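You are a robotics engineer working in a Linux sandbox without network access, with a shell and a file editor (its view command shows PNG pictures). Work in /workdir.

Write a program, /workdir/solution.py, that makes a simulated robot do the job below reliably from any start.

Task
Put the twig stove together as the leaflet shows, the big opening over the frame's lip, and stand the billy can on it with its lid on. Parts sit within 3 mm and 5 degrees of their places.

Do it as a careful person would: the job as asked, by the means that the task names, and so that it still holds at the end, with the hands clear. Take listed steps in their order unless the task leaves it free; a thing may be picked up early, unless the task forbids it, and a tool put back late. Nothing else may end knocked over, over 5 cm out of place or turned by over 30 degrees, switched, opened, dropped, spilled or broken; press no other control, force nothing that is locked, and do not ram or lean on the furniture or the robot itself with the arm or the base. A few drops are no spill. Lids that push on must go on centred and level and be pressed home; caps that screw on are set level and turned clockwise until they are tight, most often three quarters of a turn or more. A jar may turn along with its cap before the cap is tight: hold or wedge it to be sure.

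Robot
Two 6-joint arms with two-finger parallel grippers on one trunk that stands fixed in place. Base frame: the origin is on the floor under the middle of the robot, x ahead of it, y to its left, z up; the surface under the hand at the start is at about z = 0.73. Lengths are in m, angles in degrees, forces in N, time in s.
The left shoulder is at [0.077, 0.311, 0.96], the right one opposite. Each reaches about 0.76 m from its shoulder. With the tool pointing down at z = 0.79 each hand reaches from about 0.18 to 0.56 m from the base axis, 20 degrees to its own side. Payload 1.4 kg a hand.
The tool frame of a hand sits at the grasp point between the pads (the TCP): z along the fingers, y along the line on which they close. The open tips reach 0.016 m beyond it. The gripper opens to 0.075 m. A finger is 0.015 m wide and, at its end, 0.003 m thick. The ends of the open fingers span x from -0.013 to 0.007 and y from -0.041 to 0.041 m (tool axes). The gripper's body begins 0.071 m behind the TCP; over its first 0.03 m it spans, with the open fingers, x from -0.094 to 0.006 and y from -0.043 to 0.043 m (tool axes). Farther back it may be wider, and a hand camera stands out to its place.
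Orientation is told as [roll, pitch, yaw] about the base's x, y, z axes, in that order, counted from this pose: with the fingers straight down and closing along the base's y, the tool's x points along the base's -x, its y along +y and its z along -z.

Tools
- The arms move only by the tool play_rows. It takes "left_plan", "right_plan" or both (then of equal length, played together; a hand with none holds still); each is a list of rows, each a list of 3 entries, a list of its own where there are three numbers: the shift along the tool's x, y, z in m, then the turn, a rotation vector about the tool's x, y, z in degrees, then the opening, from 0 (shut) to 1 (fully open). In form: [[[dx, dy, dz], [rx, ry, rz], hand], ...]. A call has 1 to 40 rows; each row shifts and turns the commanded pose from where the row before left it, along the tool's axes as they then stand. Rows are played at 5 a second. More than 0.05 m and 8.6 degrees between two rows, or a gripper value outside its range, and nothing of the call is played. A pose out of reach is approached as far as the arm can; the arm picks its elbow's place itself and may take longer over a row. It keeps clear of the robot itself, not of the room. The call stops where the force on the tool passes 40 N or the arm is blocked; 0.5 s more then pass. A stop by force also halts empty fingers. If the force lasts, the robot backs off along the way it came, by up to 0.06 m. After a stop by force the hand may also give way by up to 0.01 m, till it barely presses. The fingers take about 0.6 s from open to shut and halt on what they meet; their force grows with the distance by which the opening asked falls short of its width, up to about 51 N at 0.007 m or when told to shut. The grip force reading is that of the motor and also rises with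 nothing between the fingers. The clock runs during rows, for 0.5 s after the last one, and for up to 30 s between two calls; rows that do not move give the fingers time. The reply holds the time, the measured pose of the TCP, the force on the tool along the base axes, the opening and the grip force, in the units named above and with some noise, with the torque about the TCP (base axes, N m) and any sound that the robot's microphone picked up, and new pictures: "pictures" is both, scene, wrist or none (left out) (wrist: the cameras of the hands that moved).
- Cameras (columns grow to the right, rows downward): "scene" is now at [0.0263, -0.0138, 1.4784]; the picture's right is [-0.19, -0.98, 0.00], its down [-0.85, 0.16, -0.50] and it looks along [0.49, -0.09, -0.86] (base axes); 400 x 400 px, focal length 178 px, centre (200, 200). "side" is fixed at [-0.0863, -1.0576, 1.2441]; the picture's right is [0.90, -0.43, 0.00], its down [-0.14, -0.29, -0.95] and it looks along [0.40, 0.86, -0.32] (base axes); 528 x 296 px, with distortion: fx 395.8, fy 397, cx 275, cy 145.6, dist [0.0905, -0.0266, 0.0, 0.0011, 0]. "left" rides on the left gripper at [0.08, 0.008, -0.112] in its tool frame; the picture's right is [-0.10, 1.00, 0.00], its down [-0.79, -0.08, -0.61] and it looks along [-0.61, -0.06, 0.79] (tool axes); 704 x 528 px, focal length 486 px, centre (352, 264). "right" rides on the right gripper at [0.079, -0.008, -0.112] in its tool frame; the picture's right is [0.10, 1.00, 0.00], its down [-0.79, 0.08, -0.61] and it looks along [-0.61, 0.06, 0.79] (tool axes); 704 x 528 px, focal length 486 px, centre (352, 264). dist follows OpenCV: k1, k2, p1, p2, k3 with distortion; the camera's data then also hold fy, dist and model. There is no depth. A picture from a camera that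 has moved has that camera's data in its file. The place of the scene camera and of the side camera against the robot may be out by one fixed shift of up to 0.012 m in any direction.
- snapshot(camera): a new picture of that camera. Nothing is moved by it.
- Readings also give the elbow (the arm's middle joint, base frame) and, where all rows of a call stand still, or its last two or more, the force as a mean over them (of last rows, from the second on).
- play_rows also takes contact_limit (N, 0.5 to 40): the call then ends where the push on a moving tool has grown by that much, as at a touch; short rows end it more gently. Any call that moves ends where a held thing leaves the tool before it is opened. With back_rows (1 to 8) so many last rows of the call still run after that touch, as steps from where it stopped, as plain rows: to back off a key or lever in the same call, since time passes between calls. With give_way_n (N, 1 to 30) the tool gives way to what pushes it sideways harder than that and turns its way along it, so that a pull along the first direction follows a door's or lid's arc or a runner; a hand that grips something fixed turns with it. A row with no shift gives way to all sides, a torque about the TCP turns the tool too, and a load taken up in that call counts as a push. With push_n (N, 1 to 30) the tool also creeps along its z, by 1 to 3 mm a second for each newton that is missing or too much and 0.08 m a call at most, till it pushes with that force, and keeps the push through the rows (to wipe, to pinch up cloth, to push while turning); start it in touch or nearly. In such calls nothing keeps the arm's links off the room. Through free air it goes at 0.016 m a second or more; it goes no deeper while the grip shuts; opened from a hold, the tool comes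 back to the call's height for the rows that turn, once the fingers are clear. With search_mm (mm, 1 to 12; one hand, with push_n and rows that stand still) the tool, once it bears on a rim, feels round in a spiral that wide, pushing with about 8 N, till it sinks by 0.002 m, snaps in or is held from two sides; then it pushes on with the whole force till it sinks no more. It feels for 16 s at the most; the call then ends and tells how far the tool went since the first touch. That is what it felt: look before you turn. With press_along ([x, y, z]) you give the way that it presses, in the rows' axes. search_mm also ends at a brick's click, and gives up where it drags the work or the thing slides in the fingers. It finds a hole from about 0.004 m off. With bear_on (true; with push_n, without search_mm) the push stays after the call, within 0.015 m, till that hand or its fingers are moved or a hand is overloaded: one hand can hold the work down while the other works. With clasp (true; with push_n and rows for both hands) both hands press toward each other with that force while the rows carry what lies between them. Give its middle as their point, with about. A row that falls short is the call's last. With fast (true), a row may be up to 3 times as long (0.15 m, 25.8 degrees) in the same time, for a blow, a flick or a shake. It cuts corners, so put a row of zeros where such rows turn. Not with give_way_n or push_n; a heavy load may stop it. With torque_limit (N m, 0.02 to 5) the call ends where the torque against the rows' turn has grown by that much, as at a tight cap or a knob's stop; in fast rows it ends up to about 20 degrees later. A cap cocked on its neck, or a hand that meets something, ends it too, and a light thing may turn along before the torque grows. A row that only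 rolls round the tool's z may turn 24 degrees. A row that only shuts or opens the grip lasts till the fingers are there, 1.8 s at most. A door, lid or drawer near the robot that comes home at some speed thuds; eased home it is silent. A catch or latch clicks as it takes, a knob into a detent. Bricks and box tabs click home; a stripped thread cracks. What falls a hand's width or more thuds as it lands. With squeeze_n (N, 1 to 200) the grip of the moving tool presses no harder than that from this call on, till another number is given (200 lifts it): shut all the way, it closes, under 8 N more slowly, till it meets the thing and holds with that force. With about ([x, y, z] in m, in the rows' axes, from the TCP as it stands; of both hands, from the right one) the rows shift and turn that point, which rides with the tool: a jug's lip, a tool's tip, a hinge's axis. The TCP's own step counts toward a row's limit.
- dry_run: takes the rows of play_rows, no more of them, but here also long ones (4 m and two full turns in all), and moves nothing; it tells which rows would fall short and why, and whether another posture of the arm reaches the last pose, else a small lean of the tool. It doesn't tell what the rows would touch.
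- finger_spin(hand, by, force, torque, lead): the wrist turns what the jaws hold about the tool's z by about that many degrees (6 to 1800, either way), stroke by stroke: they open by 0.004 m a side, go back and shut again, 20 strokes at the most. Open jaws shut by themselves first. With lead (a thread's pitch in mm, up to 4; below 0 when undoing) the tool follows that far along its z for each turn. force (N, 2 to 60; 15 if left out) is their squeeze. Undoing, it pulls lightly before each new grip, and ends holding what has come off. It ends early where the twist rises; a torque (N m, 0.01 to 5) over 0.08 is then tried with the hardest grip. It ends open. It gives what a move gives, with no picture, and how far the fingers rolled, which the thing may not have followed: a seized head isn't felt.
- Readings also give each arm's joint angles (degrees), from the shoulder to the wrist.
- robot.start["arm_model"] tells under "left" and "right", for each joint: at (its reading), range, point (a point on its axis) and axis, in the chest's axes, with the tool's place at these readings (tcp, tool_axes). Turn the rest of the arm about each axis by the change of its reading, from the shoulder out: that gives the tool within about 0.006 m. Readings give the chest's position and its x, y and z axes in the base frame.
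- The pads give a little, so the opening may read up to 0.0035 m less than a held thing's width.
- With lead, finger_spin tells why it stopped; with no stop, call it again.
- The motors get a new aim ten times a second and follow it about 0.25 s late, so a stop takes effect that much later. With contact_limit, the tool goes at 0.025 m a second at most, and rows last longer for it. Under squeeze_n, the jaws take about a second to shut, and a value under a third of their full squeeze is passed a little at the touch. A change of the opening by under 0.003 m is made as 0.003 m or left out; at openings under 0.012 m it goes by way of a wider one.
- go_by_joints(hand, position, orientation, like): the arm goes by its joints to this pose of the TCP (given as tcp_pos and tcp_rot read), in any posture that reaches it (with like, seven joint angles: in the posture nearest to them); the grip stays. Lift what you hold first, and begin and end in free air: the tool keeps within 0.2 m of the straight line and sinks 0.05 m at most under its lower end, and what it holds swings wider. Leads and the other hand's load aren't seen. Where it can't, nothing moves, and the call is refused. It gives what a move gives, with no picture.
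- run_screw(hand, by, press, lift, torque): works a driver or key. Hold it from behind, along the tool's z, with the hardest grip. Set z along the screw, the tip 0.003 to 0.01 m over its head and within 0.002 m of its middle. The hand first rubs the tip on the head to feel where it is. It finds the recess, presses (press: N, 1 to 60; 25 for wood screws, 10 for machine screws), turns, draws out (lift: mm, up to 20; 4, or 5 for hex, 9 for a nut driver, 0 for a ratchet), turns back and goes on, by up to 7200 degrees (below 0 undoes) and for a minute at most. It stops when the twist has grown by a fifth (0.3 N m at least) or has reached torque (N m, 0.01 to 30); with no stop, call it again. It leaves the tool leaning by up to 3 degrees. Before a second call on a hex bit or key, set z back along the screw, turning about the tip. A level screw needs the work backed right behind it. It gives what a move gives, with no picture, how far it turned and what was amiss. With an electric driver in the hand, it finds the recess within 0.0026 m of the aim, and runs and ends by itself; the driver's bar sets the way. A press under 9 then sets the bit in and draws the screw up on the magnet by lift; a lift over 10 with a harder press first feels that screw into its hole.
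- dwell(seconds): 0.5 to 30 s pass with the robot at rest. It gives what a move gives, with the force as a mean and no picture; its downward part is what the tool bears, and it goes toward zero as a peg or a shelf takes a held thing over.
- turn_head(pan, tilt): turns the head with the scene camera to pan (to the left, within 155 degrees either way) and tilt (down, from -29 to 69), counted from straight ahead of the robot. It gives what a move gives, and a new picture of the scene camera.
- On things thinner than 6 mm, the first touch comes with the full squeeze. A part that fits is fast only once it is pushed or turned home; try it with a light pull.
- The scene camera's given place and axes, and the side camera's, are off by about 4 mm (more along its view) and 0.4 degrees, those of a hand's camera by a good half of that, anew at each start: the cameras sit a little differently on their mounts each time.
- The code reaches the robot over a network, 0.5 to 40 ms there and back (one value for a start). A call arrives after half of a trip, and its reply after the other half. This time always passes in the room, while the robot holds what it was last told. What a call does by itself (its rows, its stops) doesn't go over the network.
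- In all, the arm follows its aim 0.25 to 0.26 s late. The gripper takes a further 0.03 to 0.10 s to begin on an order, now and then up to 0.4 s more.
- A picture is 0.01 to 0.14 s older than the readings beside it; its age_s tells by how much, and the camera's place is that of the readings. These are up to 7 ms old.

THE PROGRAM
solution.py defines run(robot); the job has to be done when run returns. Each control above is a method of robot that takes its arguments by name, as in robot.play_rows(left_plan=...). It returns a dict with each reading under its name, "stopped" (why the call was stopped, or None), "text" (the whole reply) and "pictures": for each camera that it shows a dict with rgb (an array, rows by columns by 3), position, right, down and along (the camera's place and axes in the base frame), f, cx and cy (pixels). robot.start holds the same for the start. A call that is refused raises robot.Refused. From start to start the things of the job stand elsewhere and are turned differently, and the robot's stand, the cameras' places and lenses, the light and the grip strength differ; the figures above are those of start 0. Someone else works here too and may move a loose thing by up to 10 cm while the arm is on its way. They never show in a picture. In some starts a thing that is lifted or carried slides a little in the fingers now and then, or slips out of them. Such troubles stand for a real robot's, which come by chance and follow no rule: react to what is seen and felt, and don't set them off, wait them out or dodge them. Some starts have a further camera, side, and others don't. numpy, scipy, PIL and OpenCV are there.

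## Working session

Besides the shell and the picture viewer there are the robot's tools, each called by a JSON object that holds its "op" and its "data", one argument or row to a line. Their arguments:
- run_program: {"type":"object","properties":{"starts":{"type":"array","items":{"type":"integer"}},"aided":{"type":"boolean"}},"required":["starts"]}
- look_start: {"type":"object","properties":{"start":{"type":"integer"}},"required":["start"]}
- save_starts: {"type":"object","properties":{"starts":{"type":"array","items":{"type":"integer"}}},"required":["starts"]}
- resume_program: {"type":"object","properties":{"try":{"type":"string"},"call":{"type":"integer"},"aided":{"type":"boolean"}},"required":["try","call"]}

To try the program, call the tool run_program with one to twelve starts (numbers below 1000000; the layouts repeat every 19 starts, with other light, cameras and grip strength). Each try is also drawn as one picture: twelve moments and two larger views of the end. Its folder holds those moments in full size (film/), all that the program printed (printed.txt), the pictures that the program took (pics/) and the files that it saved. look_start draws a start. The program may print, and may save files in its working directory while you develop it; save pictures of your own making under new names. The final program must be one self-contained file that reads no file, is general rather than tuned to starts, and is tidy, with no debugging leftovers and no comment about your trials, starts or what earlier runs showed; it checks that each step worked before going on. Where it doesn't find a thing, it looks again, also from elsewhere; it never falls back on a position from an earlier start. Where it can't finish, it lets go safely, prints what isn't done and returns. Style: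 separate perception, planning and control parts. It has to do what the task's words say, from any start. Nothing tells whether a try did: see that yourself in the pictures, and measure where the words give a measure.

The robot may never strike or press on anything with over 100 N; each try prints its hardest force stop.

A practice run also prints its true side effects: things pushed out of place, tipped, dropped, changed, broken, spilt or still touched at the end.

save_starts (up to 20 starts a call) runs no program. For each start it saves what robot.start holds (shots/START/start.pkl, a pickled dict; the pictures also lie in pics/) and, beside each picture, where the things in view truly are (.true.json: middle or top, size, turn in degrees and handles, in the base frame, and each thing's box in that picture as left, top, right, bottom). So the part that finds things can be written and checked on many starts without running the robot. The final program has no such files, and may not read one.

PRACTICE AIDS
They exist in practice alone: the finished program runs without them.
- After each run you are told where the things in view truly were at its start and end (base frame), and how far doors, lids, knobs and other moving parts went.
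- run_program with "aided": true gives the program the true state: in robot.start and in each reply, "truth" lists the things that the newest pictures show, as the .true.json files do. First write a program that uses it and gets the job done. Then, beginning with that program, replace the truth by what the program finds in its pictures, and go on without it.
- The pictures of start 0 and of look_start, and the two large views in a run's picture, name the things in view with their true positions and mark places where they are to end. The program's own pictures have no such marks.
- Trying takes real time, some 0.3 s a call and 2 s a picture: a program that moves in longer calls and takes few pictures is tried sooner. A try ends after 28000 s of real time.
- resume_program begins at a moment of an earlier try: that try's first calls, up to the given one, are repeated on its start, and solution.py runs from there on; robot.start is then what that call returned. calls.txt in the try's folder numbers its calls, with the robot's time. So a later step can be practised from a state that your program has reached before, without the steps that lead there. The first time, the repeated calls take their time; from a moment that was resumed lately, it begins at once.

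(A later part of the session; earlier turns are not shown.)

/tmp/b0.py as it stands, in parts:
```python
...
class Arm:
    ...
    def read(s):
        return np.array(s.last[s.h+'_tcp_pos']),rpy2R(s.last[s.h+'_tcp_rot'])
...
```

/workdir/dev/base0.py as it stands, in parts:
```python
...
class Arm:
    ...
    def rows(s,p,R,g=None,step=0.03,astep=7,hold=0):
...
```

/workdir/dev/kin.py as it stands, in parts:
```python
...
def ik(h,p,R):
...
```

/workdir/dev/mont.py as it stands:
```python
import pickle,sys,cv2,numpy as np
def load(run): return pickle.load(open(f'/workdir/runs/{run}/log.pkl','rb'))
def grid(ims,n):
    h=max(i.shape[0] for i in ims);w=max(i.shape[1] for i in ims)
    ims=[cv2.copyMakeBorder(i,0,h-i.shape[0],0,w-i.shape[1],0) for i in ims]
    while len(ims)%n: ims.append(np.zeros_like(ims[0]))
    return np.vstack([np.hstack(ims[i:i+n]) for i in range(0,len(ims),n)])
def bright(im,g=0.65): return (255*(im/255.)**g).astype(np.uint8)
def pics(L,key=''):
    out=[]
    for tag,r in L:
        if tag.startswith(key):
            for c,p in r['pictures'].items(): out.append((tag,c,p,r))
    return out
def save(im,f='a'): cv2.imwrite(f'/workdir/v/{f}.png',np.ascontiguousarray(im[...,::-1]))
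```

{"op": "run_program", "data": {
  "starts": [29,31,32,34,35,36],
  "aided": true
}}

```text
start 29: the program ran to its end; ended at 79 s after 53 calls; force stops 0; side effects: none; picture: runs/010_start29/film.png
truly, at the start (base frame, m): stove frame middle [0.582, -0.026, 0.78], turned 27.0 degrees; fire grate middle [0.369, -0.161, 0.749], turned -81.0 degrees; feed plate middle [0.379, 0.177, 0.786], turned -82.0 degrees; vent plate middle [0.429, 0.183, 0.786], turned -82.0 degrees; vent plate middle [0.478, 0.19, 0.786], turned -82.0 degrees; vent plate middle [0.528, 0.196, 0.786], turned -82.0 degrees; pot bar middle [0.386, -0.017, 0.747], turned -91.0 degrees; pot bar middle [0.428, -0.018, 0.747], turned -91.0 degrees; billy can middle [0.505, -0.258, 0.764], turned -92.0 degrees; billy lid middle [0.375, -0.318, 0.745], turned 33.0 degrees; plate holder middle [0.455, 0.187, 0.741], turned -82.0 degrees; bar rest middle [0.407, -0.017, 0.738], turned -91.0 degrees; flower head middle [0.357, 0.41, 0.738], turned -95.0 degrees; flower head middle [0.42, 0.41, 0.738], turned -86.0 degrees; flower head middle [0.483, 0.41, 0.738], turned 93.0 degrees; drier end middle [0.592, 0.392, 0.828], turned -90.0 degrees
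truly, at the end (base frame, m): stove frame middle [0.618, 0.034, 0.78], turned 28.0 degrees; fire grate middle [0.369, -0.161, 0.749], turned -81.0 degrees; feed plate middle [0.379, 0.177, 0.786], turned -82.0 degrees; vent plate middle [0.429, 0.183, 0.786], turned -82.0 degrees; vent plate middle [0.478, 0.19, 0.786], turned -82.0 degrees; vent plate middle [0.528, 0.196, 0.786], turned -82.0 degrees; pot bar middle [0.386, -0.017, 0.747], turned -91.0 degrees; pot bar middle [0.428, -0.018, 0.747], turned -91.0 degrees; billy can middle [0.505, -0.258, 0.764], turned -92.0 degrees; billy lid middle [0.375, -0.318, 0.745], turned 33.0 degrees; flower head middle [0.357, 0.41, 0.738], turned -95.0 degrees; flower head middle [0.357, 0.475, 0.738], turned -86.0 degrees; flower head middle [0.42, 0.41, 0.738], turned -86.0 degrees; flower head middle [0.42, 0.475, 0.738], turned 93.0 degrees; cell tray middle [0.405, 0.616, 0.739], turned -92.0 degrees; drier end middle [0.592, 0.448, 0.828], turned 90.0 degrees

start 31: the program ran to its end; ended at 82 s after 53 calls; force stops 0; side effects: none; picture: runs/010_start31/film.png
truly, at the start (base frame, m): stove frame middle [0.544, -0.051, 0.78], turned -72.0 degrees; fire grate middle [0.354, -0.134, 0.749], turned 152.0 degrees; feed plate middle [0.44, 0.14, 0.786], turned -64.0 degrees; vent plate middle [0.485, 0.162, 0.786], turned -64.0 degrees; vent plate middle [0.531, 0.184, 0.786], turned -64.0 degrees; vent plate middle [0.576, 0.205, 0.786], turned -64.0 degrees; pot bar middle [0.298, 0.09, 0.747], turned -103.0 degrees; pot bar middle [0.338, 0.081, 0.747], turned -103.0 degrees; billy can middle [0.523, -0.274, 0.764], turned -79.0 degrees; billy lid middle [0.37, -0.295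, 0.745], turned 128.0 degrees; flower head middle [0.307, 0.475, 0.738], turned -86.0 degrees; flower head middle [0.307, 0.41, 0.738], turned -95.0 degrees; flower head middle [0.37, 0.475, 0.738], turned 93.0 degrees; flower head middle [0.37, 0.41, 0.738], turned -86.0 degrees; flower head middle [0.433, 0.475, 0.738], turned -95.0 degrees; cell tray middle [0.355, 0.615, 0.739], turned -92.0 degrees
truly, at the end (base frame, m): stove frame middle [0.544, -0.051, 0.78], turned -72.0 degrees; fire grate middle [0.354, -0.134, 0.749], turned 152.0 degrees; feed plate middle [0.44, 0.14, 0.786], turned -64.0 degrees; vent plate middle [0.485, 0.162, 0.786], turned -64.0 degrees; vent plate middle [0.531, 0.184, 0.786], turned -64.0 degrees; vent plate middle [0.576, 0.205, 0.786], turned -64.0 degrees; pot bar middle [0.298, 0.09, 0.747], turned -103.0 degrees; pot bar middle [0.338, 0.081, 0.747], turned -103.0 degrees; billy can middle [0.523, -0.274, 0.764], turned -79.0 degrees; billy lid middle [0.37, -0.295, 0.745], turned 128.0 degrees; flower head middle [0.307, 0.41, 0.738], turned -95.0 degrees; flower head middle [0.307, 0.475, 0.738], turned -86.0 degrees; flower head middle [0.37, 0.41, 0.738], turned -86.0 degrees; flower head middle [0.37, 0.475, 0.738], turned 93.0 degrees; flower head middle [0.433, 0.41, 0.738], turned 93.0 degrees; flower head middle [0.433, 0.475, 0.738], turned -95.0 degrees

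start 32: the program ran to its end; ended at 82 s after 53 calls; force stops 0; side effects: none; picture: runs/010_start32/film.png
truly, at the start (base frame, m): stove frame middle [0.519, -0.082, 0.78], turned -97.0 degrees; fire grate middle [0.395, -0.232, 0.749], turned 79.0 degrees; feed plate middle [0.399, 0.199, 0.786], turned -125.0 degrees; vent plate middle [0.44, 0.171, 0.786], turned -125.0 degrees; vent plate middle [0.481, 0.142, 0.786], turned -125.0 degrees; vent plate middle [0.522, 0.114, 0.786], turned -125.0 degrees; pot bar middle [0.353, -0.058, 0.747], turned -84.0 degrees; pot bar middle [0.395, -0.053, 0.747], turned -84.0 degrees; billy can middle [0.571, -0.268, 0.764], turned -1.0 degrees; billy lid middle [0.408, -0.371, 0.745], turned -146.0 degrees; flower head middle [0.357, 0.425, 0.738], turned -86.0 degrees; bar rest middle [0.374, -0.056, 0.738], turned -84.0 degrees; flower head middle [0.357, 0.36, 0.738], turned -95.0 degrees; flower head middle [0.42, 0.425, 0.738], turned 93.0 degrees; flower head middle [0.42, 0.36, 0.738], turned -86.0 degrees; cell tray middle [0.405, 0.565, 0.739], turned -92.0 degrees
truly, at the end (base frame, m): stove frame middle [0.519, -0.082, 0.78], turned -97.0 degrees; fire grate middle [0.395, -0.232, 0.749], turned 79.0 degrees; feed plate middle [0.399, 0.199, 0.786], turned -125.0 degrees; vent plate middle [0.44, 0.171, 0.786], turned -125.0 degrees; vent plate middle [0.481, 0.142, 0.786], turned -125.0 degrees; vent plate middle [0.522, 0.114, 0.786], turned -125.0 degrees; pot bar middle [0.353, -0.058, 0.747], turned -84.0 degrees; pot bar middle [0.395, -0.053, 0.747], turned -84.0 degrees; billy can middle [0.571, -0.268, 0.764], turned -1.0 degrees; billy lid middle [0.408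, -0.371, 0.745], turned -146.0 degrees; flower head middle [0.357, 0.425, 0.738], turned -86.0 degrees; flower head middle [0.357, 0.36, 0.738], turned -95.0 degrees; flower head middle [0.42, 0.425, 0.738], turned 93.0 degrees; flower head middle [0.42, 0.36, 0.738], turned -86.0 degrees; cell tray middle [0.405, 0.565, 0.739], turned -92.0 degrees; drier end middle [0.592, 0.398, 0.828], turned 90.0 degrees

start 34: the program ran to its end; ended at 70 s after 53 calls; force stops 0; side effects: none; picture: runs/010_start34/film.png
truly, at the start (base frame, m): stove frame middle [0.64, -0.028, 0.78], turned -71.0 degrees; fire grate middle [0.543, -0.188, 0.749], turned -83.0 degrees; feed plate middle [0.409, 0.166, 0.786], turned -73.0 degrees; vent plate middle [0.456, 0.181, 0.786], turned -73.0 degrees; vent plate middle [0.504, 0.195, 0.786], turned -73.0 degrees; vent plate middle [0.552, 0.21, 0.786], turned -73.0 degrees; pot bar middle [0.456, 0.008, 0.747], turned -98.0 degrees; pot bar middle [0.497, 0.003, 0.747], turned -98.0 degrees; billy can middle [0.662, -0.198, 0.764], turned -89.0 degrees; billy lid middle [0.397, -0.282, 0.745], turned 20.0 degrees; flower head middle [0.407, 0.475, 0.738], turned -86.0 degrees; flower head middle [0.407, 0.41, 0.738], turned -95.0 degrees; bar rest middle [0.476, 0.005, 0.738], turned -98.0 degrees; flower head middle [0.47, 0.475, 0.738], turned 93.0 degrees; flower head middle [0.47, 0.41, 0.738], turned -86.0 degrees; cell tray middle [0.455, 0.615, 0.739], turned -92.0 degrees
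truly, at the end (base frame, m): stove frame middle [0.64, -0.028, 0.78], turned -71.0 degrees; fire grate middle [0.543, -0.188, 0.749], turned -83.0 degrees; feed plate middle [0.409, 0.166, 0.786], turned -73.0 degrees; vent plate middle [0.456, 0.181, 0.786], turned -73.0 degrees; vent plate middle [0.504, 0.195, 0.786], turned -73.0 degrees; vent plate middle [0.552, 0.21, 0.786], turned -73.0 degrees; pot bar middle [0.456, 0.008, 0.747], turned -98.0 degrees; pot bar middle [0.497, 0.003, 0.747], turned -98.0 degrees; billy can middle [0.662, -0.198, 0.764], turned -89.0 degrees; billy lid middle [0.397, -0.282, 0.745], turned 20.0 degrees; flower head middle [0.407, 0.475, 0.738], turned -86.0 degrees; flower head middle [0.47, 0.475, 0.738], turned 93.0 degrees; flower head middle [0.533, 0.41, 0.738], turned 93.0 degrees; cell tray middle [0.455, 0.615, 0.739], turned -92.0 degrees; plate holder middle [0.482, 0.189, 0.741], turned -73.0 degrees; drier end middle [0.642, 0.448, 0.828], turned 90.0 degrees

start 35: the program ran to its end; ended at 71 s after 53 calls; force stops 0; side effects: none; picture: runs/010_start35/film.png
truly, at the start (base frame, m): stove frame middle [0.648, 0.09, 0.78], turned -84.0 degrees; fire grate middle [0.478, -0.074, 0.749], turned -50.0 degrees; feed plate middle [0.446, 0.271, 0.786], turned -83.0 degrees; vent plate middle [0.495, 0.277, 0.786], turned -83.0 degrees; vent plate middle [0.545, 0.283, 0.786], turned -83.0 degrees; vent plate middle [0.595, 0.289, 0.786], turned -83.0 degrees; pot bar middle [0.414, 0.115, 0.747], turned -102.0 degrees; pot bar middle [0.455, 0.106, 0.747], turned -102.0 degrees; billy can middle [0.671, -0.091, 0.764], turned -136.0 degrees; billy lid middle [0.509, -0.219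, 0.745], turned 87.0 degrees; flower head middle [0.407, 0.51, 0.738], turned -95.0 degrees; flower head middle [0.407, 0.575, 0.738], turned -86.0 degrees; flower head middle [0.47, 0.51, 0.738], turned -86.0 degrees; flower head middle [0.47, 0.575, 0.738], turned 93.0 degrees; flower head middle [0.533, 0.51, 0.738], turned 93.0 degrees; flower head middle [0.533, 0.575, 0.738], turned -95.0 degrees
truly, at the end (base frame, m): stove frame middle [0.648, 0.09, 0.78], turned -84.0 degrees; fire grate middle [0.478, -0.074, 0.749], turned -50.0 degrees; feed plate middle [0.446, 0.271, 0.786], turned -83.0 degrees; vent plate middle [0.495, 0.277, 0.786], turned -83.0 degrees; vent plate middle [0.545, 0.283, 0.786], turned -83.0 degrees; vent plate middle [0.595, 0.289, 0.786], turned -83.0 degrees; pot bar middle [0.414, 0.115, 0.747], turned -102.0 degrees; pot bar middle [0.455, 0.106, 0.747], turned -102.0 degrees; billy can middle [0.671, -0.091, 0.764], turned -136.0 degrees; billy lid middle [0.509, -0.219, 0.745], turned 87.0 degrees; flower head middle [0.407, 0.51, 0.738], turned -95.0 degrees; flower head middle [0.407, 0.575, 0.738], turned -86.0 degrees; flower head middle [0.47, 0.51, 0.738], turned -86.0 degrees; flower head middle [0.47, 0.575, 0.738], turned 93.0 degrees; flower head middle [0.533, 0.51, 0.738], turned 93.0 degrees; plate holder middle [0.522, 0.28, 0.741], turned -83.0 degrees

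start 36: the program ran to its end; ended at 76 s after 53 calls; force stops 0; side effects: none; picture: runs/010_start36/film.png
truly, at the start (base frame, m): stove frame middle [0.514, -0.027, 0.78], turned 178.0 degrees; fire grate middle [0.347, -0.188, 0.749], turned 27.0 degrees; feed plate middle [0.374, 0.141, 0.786], turned -79.0 degrees; vent plate middle [0.423, 0.151, 0.786], turned -79.0 degrees; vent plate middle [0.472, 0.161, 0.786], turned -79.0 degrees; vent plate middle [0.521, 0.171, 0.786], turned -79.0 degrees; pot bar middle [0.309, -0.035, 0.747], turned -61.0 degrees; pot bar middle [0.346, -0.015, 0.747], turned -61.0 degrees; billy can middle [0.511, -0.207, 0.764], turned 79.0 degrees; billy lid middle [0.327, -0.355, 0.745], turned -79.0 degrees; bar rest middle [0.327, -0.025, 0.738], turned -61.0 degrees; flower head middle [0.307, 0.425, 0.738], turned -86.0 degrees; flower head middle [0.307, 0.36, 0.738], turned -95.0 degrees; flower head middle [0.37, 0.425, 0.738], turned 93.0 degrees; cell tray middle [0.355, 0.565, 0.739], turned -92.0 degrees; flower head middle [0.37, 0.36, 0.738], turned -86.0 degrees
truly, at the end (base frame, m): stove frame middle [0.514, -0.027, 0.78], turned 178.0 degrees; fire grate middle [0.347, -0.188, 0.749], turned 27.0 degrees; feed plate middle [0.374, 0.141, 0.786], turned -79.0 degrees; vent plate middle [0.423, 0.151, 0.786], turned -79.0 degrees; vent plate middle [0.472, 0.161, 0.786], turned -79.0 degrees; vent plate middle [0.521, 0.171, 0.786], turned -79.0 degrees; pot bar middle [0.309, -0.035, 0.747], turned -61.0 degrees; pot bar middle [0.346, -0.015, 0.747], turned -61.0 degrees; billy can middle [0.511, -0.207, 0.764], turned 79.0 degrees; billy lid middle [0.327, -0.355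, 0.745], turned -79.0 degrees; flower head middle [0.307, 0.425, 0.738], turned -86.0 degrees; flower head middle [0.307, 0.36, 0.738], turned -95.0 degrees; flower head middle [0.37, 0.425, 0.738], turned 93.0 degrees; flower head middle [0.37, 0.36, 0.738], turned -86.0 degrees; flower head middle [0.433, 0.425, 0.738], turned -95.0 degrees; cell tray middle [0.355, 0.565, 0.739], turned -92.0 degrees
```

```bash
cd /workdir/dev; python3 -c "
from mont import *
ims=[]
for key,n in(('bar rest',6),('billy lid',2)):
  c=[]
  for s in (29,31,32,34,35,36):
    for t,h,p,r in pics(load(f'010_start{s}'),key): c.append((p['position'][2],s,p))
  c.sort(key=lambda x:x[0]);print(len(c))
  for z,s,p in c[:n]:
    print(key,s,z);ims.append(cv2.resize(bright(p['rgb'])[:260,170:540][::-1,::-1],None,fx=1.8,fy=1.8,interpolation=cv2.INTER_CUBIC))
save(grid(ims,3))
"
```

```text
24
bar rest 29 0.8684
bar rest 31 0.8697
bar rest 36 0.8725
bar rest 35 0.8746
bar rest 31 0.8867
bar rest 35 0.8895
12
billy lid 31 0.8738
billy lid 31 0.8844
```

View /workdir/v/a.png

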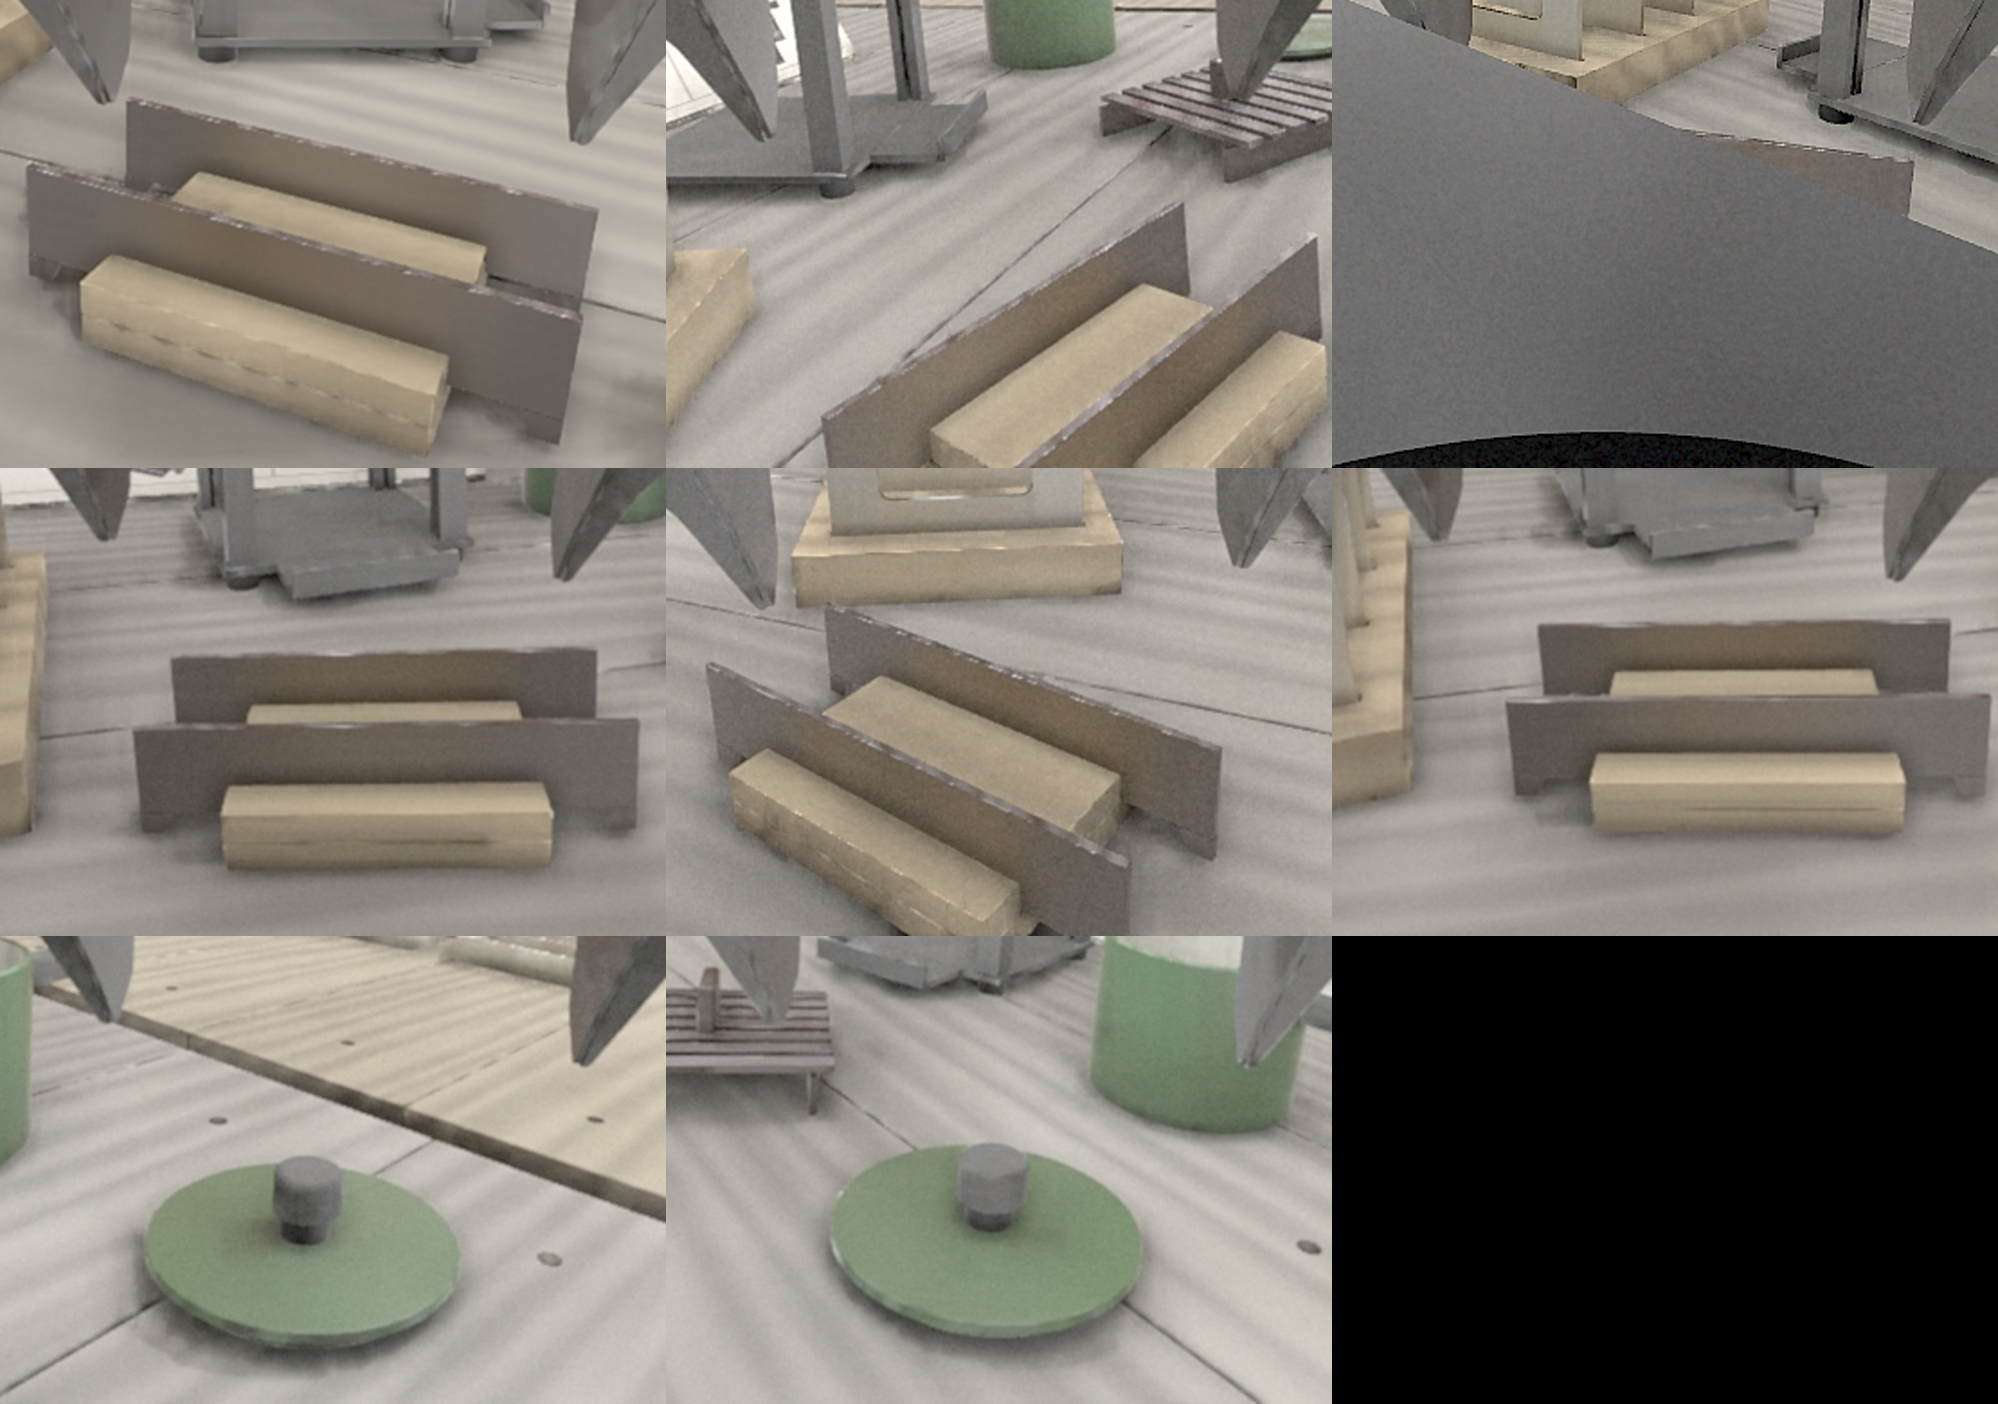

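```bash
cd /workdir/dev; python3 -c "
from mont import *
from kin import *
from base0 import rpy2R
I=[0,1,3,4,5,6]
for s in (29,31,32,34,35,36):
  L=load(f'010_start{s}');prev={};rows={'left':[],'right':[]}
  for t,r in L:
    if 'cmd' not in r: continue
    h,p,R=r['cmd'];qc=ik(h,p,R)[0][I];q=np.array(r[h+'_joint angles'])[I]
    if h in prev: rows[h].append(np.r_[qc-q,qc-prev[h],p[:2]])
    prev[h]=qc
  for h,a in rows.items():
    a=np.array(a);o=[]
    for j in range(6):
      k=abs(a[:,6+j])>3
      if k.sum()<4: o.append('   --    ');continue
      A=np.c_[np.ones(k.sum()),np.sign(a[k,6+j])];c=np.linalg.lstsq(A,a[k,j],rcond=None)[0]
      o.append('%5.2f %4.2f (%.2f)'%(c[0],c[1],(a[k,j]-A@c).std()))
    print(s,h[0],' | '.join(o))
"
```

```text
29 l -0.00 0.02 (0.07) |  0.29 0.64 (0.53) | -0.54 0.44 (0.81) |  0.38 0.35 (0.63) |  0.13 0.31 (0.18) | -0.03 0.29 (0.12)
29 r  0.10 0.27 (0.13) |  0.21 0.43 (0.32) | -0.15 0.40 (0.27) |  0.06 0.36 (0.24) |  0.24 0.34 (0.18) |  0.11 0.23 (0.14)
31 l  0.04 0.15 (0.08) |  0.44 0.32 (0.36) | -0.62 0.33 (0.37) |  0.25 0.21 (0.39) | -0.15 0.38 (0.16) | -0.03 0.13 (0.24)
31 r -0.12 0.16 (0.09) |  0.07 0.35 (0.41) | -0.12 0.38 (0.50) | -0.00 0.24 (0.38) |  0.03 0.29 (0.23) | -0.04 0.21 (0.19)
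32 l  0.08 0.15 (0.17) |  0.35 0.61 (0.38) | -0.59 0.44 (0.35) |  0.38 0.24 (0.30) |  0.03 0.27 (0.34) | -0.02 0.26 (0.18)
32 r  0.02 0.13 (0.10) |  0.12 0.47 (0.35) | -0.17 0.48 (0.39) | -0.04 0.36 (0.30) |  0.03 0.23 (0.25) | -0.01 0.24 (0.15)
34 l  0.05 0.22 (0.04) |  0.09 0.75 (0.38) | -0.50 0.50 (0.70) |  0.26 0.27 (0.47) | -0.05 0.34 (0.01) | -0.01 0.34 (0.11)
34 r -0.06 0.23 (0.15) |  0.18 0.33 (0.59) |  0.05 0.21 (0.68) | -0.15 0.34 (0.37) |  0.06 0.32 (0.14) | -0.08 0.29 (0.25)
35 l -0.11 0.20 (0.09) |  0.26 0.82 (0.28) | -0.30 0.66 (0.47) |  0.05 0.22 (0.49) | -0.13 0.28 (0.10) |  0.00 0.21 (0.25)
35 r -0.03 0.19 (0.08) |  0.43 0.01 (0.69) |  0.34 0.08 (0.69) | -0.20 -0.06 (0.67) | -0.04 0.26 (0.23) | -0.12 0.35 (0.11)
36 l -0.00 0.23 (0.15) | -0.13 0.43 (0.51) |  0.13 0.18 (0.40) |  0.02 0.10 (0.28) | -0.03 0.22 (0.26) | -0.14 0.38 (0.24)
36 r -0.06 -0.01 (0.24) |  0.54 0.53 (0.45) | -0.11 0.25 (0.62) | -0.27 0.19 (0.75) | -0.04 0.38 (0.11) | -0.00 0.32 (0.27)
```

```bash
mkdir -p /workdir/src; cd /workdir/src
cat > 01_geometry.py <<'EOF'
"""Put the twig stove together and stand the billy can on it, lid on.

Perception  fits edge models of the parts to the hand cameras' pictures and keeps one Kalman filter
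            over the places of all things and over the errors of both arms.
Planning    picks the building site, the grips, the views and collision-free paths.
Control     plays paths on the soft arms and trims them by their readings.
The job     takes the leaflet's steps in order and checks each one.

Poses are 4x4 matrices in metres. A small motion is a 6-vector: shift, then rotation vector.
"""
import itertools
from collections import namedtuple

import cv2
import numpy as np
from scipy.spatial.transform import Rotation

MM = 0.001
DEG = np.pi / 180
BENCH_Z = 0.73
LEFT, RIGHT = 'left', 'right'


class Failure(Exception):
    """A step that did not work."""


# ======================================================================================================
# Geometry
# ======================================================================================================

def pose(rotation, position):
    result = np.eye(4)
    result[:3, :3], result[:3, 3] = rotation, position
    return result


def shift(x=0.0, y=0.0, z=0.0):
    return pose(np.eye(3), (x, y, z))


def turn(axis, degrees):
    return twist(np.eye(6)[3 + 'xyz'.index(axis)] * degrees * DEG)


def twist(motion):
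    """The pose of a small motion, or the poses of many."""
    motion = np.asarray(motion, float)
    result = np.zeros(motion.shape[:-1] + (4, 4))
    result[..., :3, :3] = Rotation.from_rotvec(motion[..., 3:]).as_matrix()
    result[..., :3, 3], result[..., 3, 3] = motion[..., :3], 1
    return result


def motion_between(a, b):
    """The motion, in a's axes, that takes pose a to pose b."""
    step = inverse(a) @ b
    return np.r_[step[:3, 3], Rotation.from_matrix(step[:3, :3]).as_rotvec()]


def inverse(a):
    return pose(a[:3, :3].T, -a[:3, :3].T @ a[:3, 3])


def apply(a, points):
    return points @ np.swapaxes(a[..., :3, :3], -1, -2) + (a[..., None, :3, 3] if a.ndim > 2 else a[:3, 3])


def adjoint(a):
    """Carries a small motion from a's axes to those that a is given in."""
    result = np.zeros((6, 6))
    result[:3, :3] = result[3:, 3:] = a[:3, :3]
    result[:3, 3:] = np.cross(a[:3, 3], a[:3, :3].T).T
    return result


def line(a, b, count):
    """Poses from a (left out) straight to b."""
    return a @ twist(np.linspace(0, 1, count + 1)[1:, None] * motion_between(a, b))


def on_bench(x, y, yaw):
    return shift(x, y, BENCH_Z) @ turn('z', yaw)


def yaw_of(a):
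    return np.arctan2(a[1, 0], a[0, 0]) / DEG


def tilt_of(a):
    return np.arccos(np.clip(a[2, 2], -1, 1)) / DEG


def spread(millimetres, degrees):
    """Covariance of a small motion from its standard deviations (one or three of each)."""
    return np.diag(np.r_[np.ones(3) * millimetres * MM, np.ones(3) * degrees * DEG] ** 2)

EOF
cat > 02_kinematics.py <<'EOF'

# ======================================================================================================
# The arms' kinematics and shape
# ======================================================================================================

TOOL_DOWN = np.diag([-1.0, 1.0, -1.0, 1.0])
SHOULDER = {LEFT: np.array([0.06, 0.3, 0.96]), RIGHT: np.array([0.06, -0.3, 0.96])}
SHOULDER_LINK, UPPER_ARM, WRIST_LINK = 0.02, 0.264, 0.074
FOREARM, FOREARM_BEND = np.hypot(0.245, 0.06), np.arctan2(0.06, 0.245)
WRIST_TO_TCP = np.array([0.044, 0.0, 0.1663])
JOINT_LOW = np.array([-100, -40, 21, -88, -86, -118]) * DEG
JOINT_HIGH = np.array([100, 118, 165, 88, 86, 118]) * DEG
FULL_OPENING = 0.075
FINGER_TIP = 0.016

Chain = namedtuple('Chain', 'tool points axes')


def _rotations(axis, angles):
    i, j = (axis + 1) % 3, (axis + 2) % 3
    result = np.zeros(np.shape(angles) + (3, 3))
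    result[..., axis, axis] = 1
    result[..., i, i] = result[..., j, j] = np.cos(angles)
    result[..., j, i], result[..., i, j] = np.sin(angles), -np.sin(angles)
    return result


def forward(side, joints):
    """Tool pose, joint points and joint axes for one or many sets of six joint angles."""
    swing, shoulder, elbow, pitch, bend, roll = np.moveaxis(joints, -1, 0)
    base = _rotations(2, swing)
    upper = base @ _rotations(1, shoulder)
    fore = base @ _rotations(1, shoulder + elbow - FOREARM_BEND)
    link = base @ _rotations(1, shoulder + elbow + pitch - np.pi)
    wrist = link @ _rotations(0, bend)
    points = [SHOULDER[side] + 0 * base[..., 0]]
    for step in (SHOULDER_LINK * base[..., 0], UPPER_ARM * upper[..., 2], FOREARM * fore[..., 2],
                 -WRIST_LINK * link[..., 2], 0):
        points.append(points[-1] + step)
    tool = np.zeros(np.shape(swing) + (4, 4))
    tool[..., :3, :3] = wrist @ _rotations(2, roll) @ TOOL_DOWN[:3, :3]
    tool[..., :3, 3], tool[..., 3, 3] = points[-1] + tool[..., :3, :3] @ WRIST_TO_TCP, 1
    axes = [base[..., 2], base[..., 1], base[..., 1], base[..., 1], link[..., 0], wrist[..., 2]]
    return Chain(tool, np.stack(points, -2), np.stack(axes, -2))


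def backward(side, tool):
    """Joint angles for one or many tool poses, and the degrees left to the nearest limit (< 0: no reach)."""
    wrist = tool[..., :3, 3] - tool[..., :3, :3] @ WRIST_TO_TCP - SHOULDER[side]
    swing = np.arctan2(wrist[..., 1], wrist[..., 0])
    local = _rotations(2, -swing) @ tool[..., :3, :3]
    bend = np.arcsin(np.clip(local[..., 1, 2], -1, 1))
    lean = np.arctan2(-local[..., 0, 2], -local[..., 2, 2])
    out = np.hypot(wrist[..., 0], wrist[..., 1]) - SHOULDER_LINK + WRIST_LINK * np.sin(lean)
    up = wrist[..., 2] + WRIST_LINK * np.cos(lean)
    span = np.hypot(out, up)
    fold = np.arccos(np.clip((span ** 2 - UPPER_ARM ** 2 - FOREARM ** 2) / (2 * UPPER_ARM * FOREARM), -1, 1))
    shoulder = np.arctan2(out, up) - np.arctan2(FOREARM * np.sin(fold), UPPER_ARM + FOREARM * np.cos(fold))
    elbow = fold + FOREARM_BEND
    rest = _rotations(0, -bend) @ _rotations(1, -lean) @ local @ TOOL_DOWN[:3, :3]
    joints = np.stack([swing, shoulder, elbow, lean - shoulder - elbow + np.pi, bend,
                       np.arctan2(rest[..., 1, 0], rest[..., 0, 0])], -1)
    slack = np.minimum(joints - JOINT_LOW, JOINT_HIGH - joints).min(-1) / DEG
    return joints, slack - np.maximum(span - UPPER_ARM - FOREARM, 0) / MM


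def jacobian(side, joints):
    """The tool's small motion, in base axes about the base's origin, for each joint's turn."""
    chain = forward(side, joints)
    return np.hstack([np.cross(chain.points, chain.axes), chain.axes]).T


FINGER_BALLS = np.array([(0, 2, 12, 4), (-1, 3, 3, 6), (-3, 4, -8, 8), (-4, 5, -20, 10), (-3, 7, -35, 11),
                         (-20, 6, -33, 10), (-4, 9, -53, 13), (-28, 9, -51, 13), (-54, 8, -56, 12),
                         (-80, 8, -62, 12)]) * MM
HAND_BALLS = np.array([(x, y, -77, 15) for x in (-8, -44, -80) for y in (-30, 0, 30)]
                      + [(-44, 0, z, 31) for z in (-105, -135, -166, -190)]
                      + [(88, 0, -123, 26), (50, 0, -123, 10), (10, 0, -123, 10)]) * MM


def arm_balls(side, joints, opening, load=()):
    """Centres and radii of balls that stand for an arm in one or many postures; load is in tool axes."""
    chain = forward(side, joints)
    finger = FINGER_BALLS + (0, opening * FULL_OPENING / 2, 0, 0)
    hand = np.vstack([finger, finger * (1, -1, 1, 1), HAND_BALLS, np.reshape(load, (-1, 4))])
    elbow, wrist, centre = (chain.points[..., k, :] for k in (2, 3, 4))
    links = [elbow + (wrist - elbow) * t for t in (0, 0.25, 0.5, 0.75, 1)]
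    links.append(centre + 0.056 * chain.axes[..., 4, :])
    centres = np.concatenate([apply(chain.tool, hand[:, :3]), np.stack(links, -2)], -2)
    return centres, np.r_[hand[:, 3], 0.06, 0.05, 0.045, 0.045, 0.042, 0.04]

EOF
cat > /tmp/t.py <<'EOF'
import sys;sys.path.insert(0,'/workdir/dev')
exec(open('/workdir/src/01_geometry.py').read()+open('/workdir/src/02_kinematics.py').read())
import kin
rng=np.random.default_rng(0)
for h in('left','right'):
  for k in range(3):
    X=shift(*(np.array([.4,0,.9])+rng.normal(size=3)*.04))@twist(np.r_[0,0,0,rng.normal(size=3)*.3])@TOOL_DOWN
    q,s=backward(h,X);print(np.round(q/DEG,1),round(s,1),np.round(kin.ik(h,X[:3,3],X[:3,:3])[0],1),abs(forward(h,q).tool-X).max())
d=rng.normal(size=6)*1e-5;print(adjoint(X)@motion_between(X,forward(h,q+d).tool),jacobian(h,q)@d)
print(arm_balls(h,np.array([q,q]),1)[0].shape,backward(h,np.array([X,X]))[1])
EOF
python3 /tmp/t.py
```

```text
[-40.3  48.6  47.   78.9   7.6  46.2] 9.1 [40.3 48.6  0.  47.  78.9 97.6 46.2] 1.6653345369377348e-16
[-26.2  38.1  81.   41.2 -14.4  29.4] 46.8 [26.2 38.1  0.  81.  41.2 75.6 29.4] 1.1102230246251565e-16
[-46.   25.7 103.6  35.3  -2.7  40.9] 52.7 [ 46.   25.7   0.  103.6  35.3  87.3  40.9] 1.8041124150158794e-16
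[ 36.8  38.9  74.9  43.3  12.9 -33.2] 44.7 [36.8 38.9  0.  74.9 43.3 77.1 33.2] 3.3306690738754696e-16Traceback (most recent call last):
  File "/tmp/t.py", line 8, in <module>
    q,s=backward(h,X);print(np.round(q/DEG,1),round(s,1),np.round(kin.ik(h,X[:3,3],X[:3,:3])[0],1),abs(forward(h,q).tool-X).max())
                                                         ~~~~~~~~^^^^^^^^^^^^^^^^^^^^^^^^^^^^^^^^^
    return _wrapfunc(a, 'round', decimals=decimals, out=out)
    return _wrapit(obj, method, *args, **kwds)
    result = getattr(arr, method)(*args, **kwds)
TypeError: unsupported operand type(s) for *: 'NoneType' and 'float'
```

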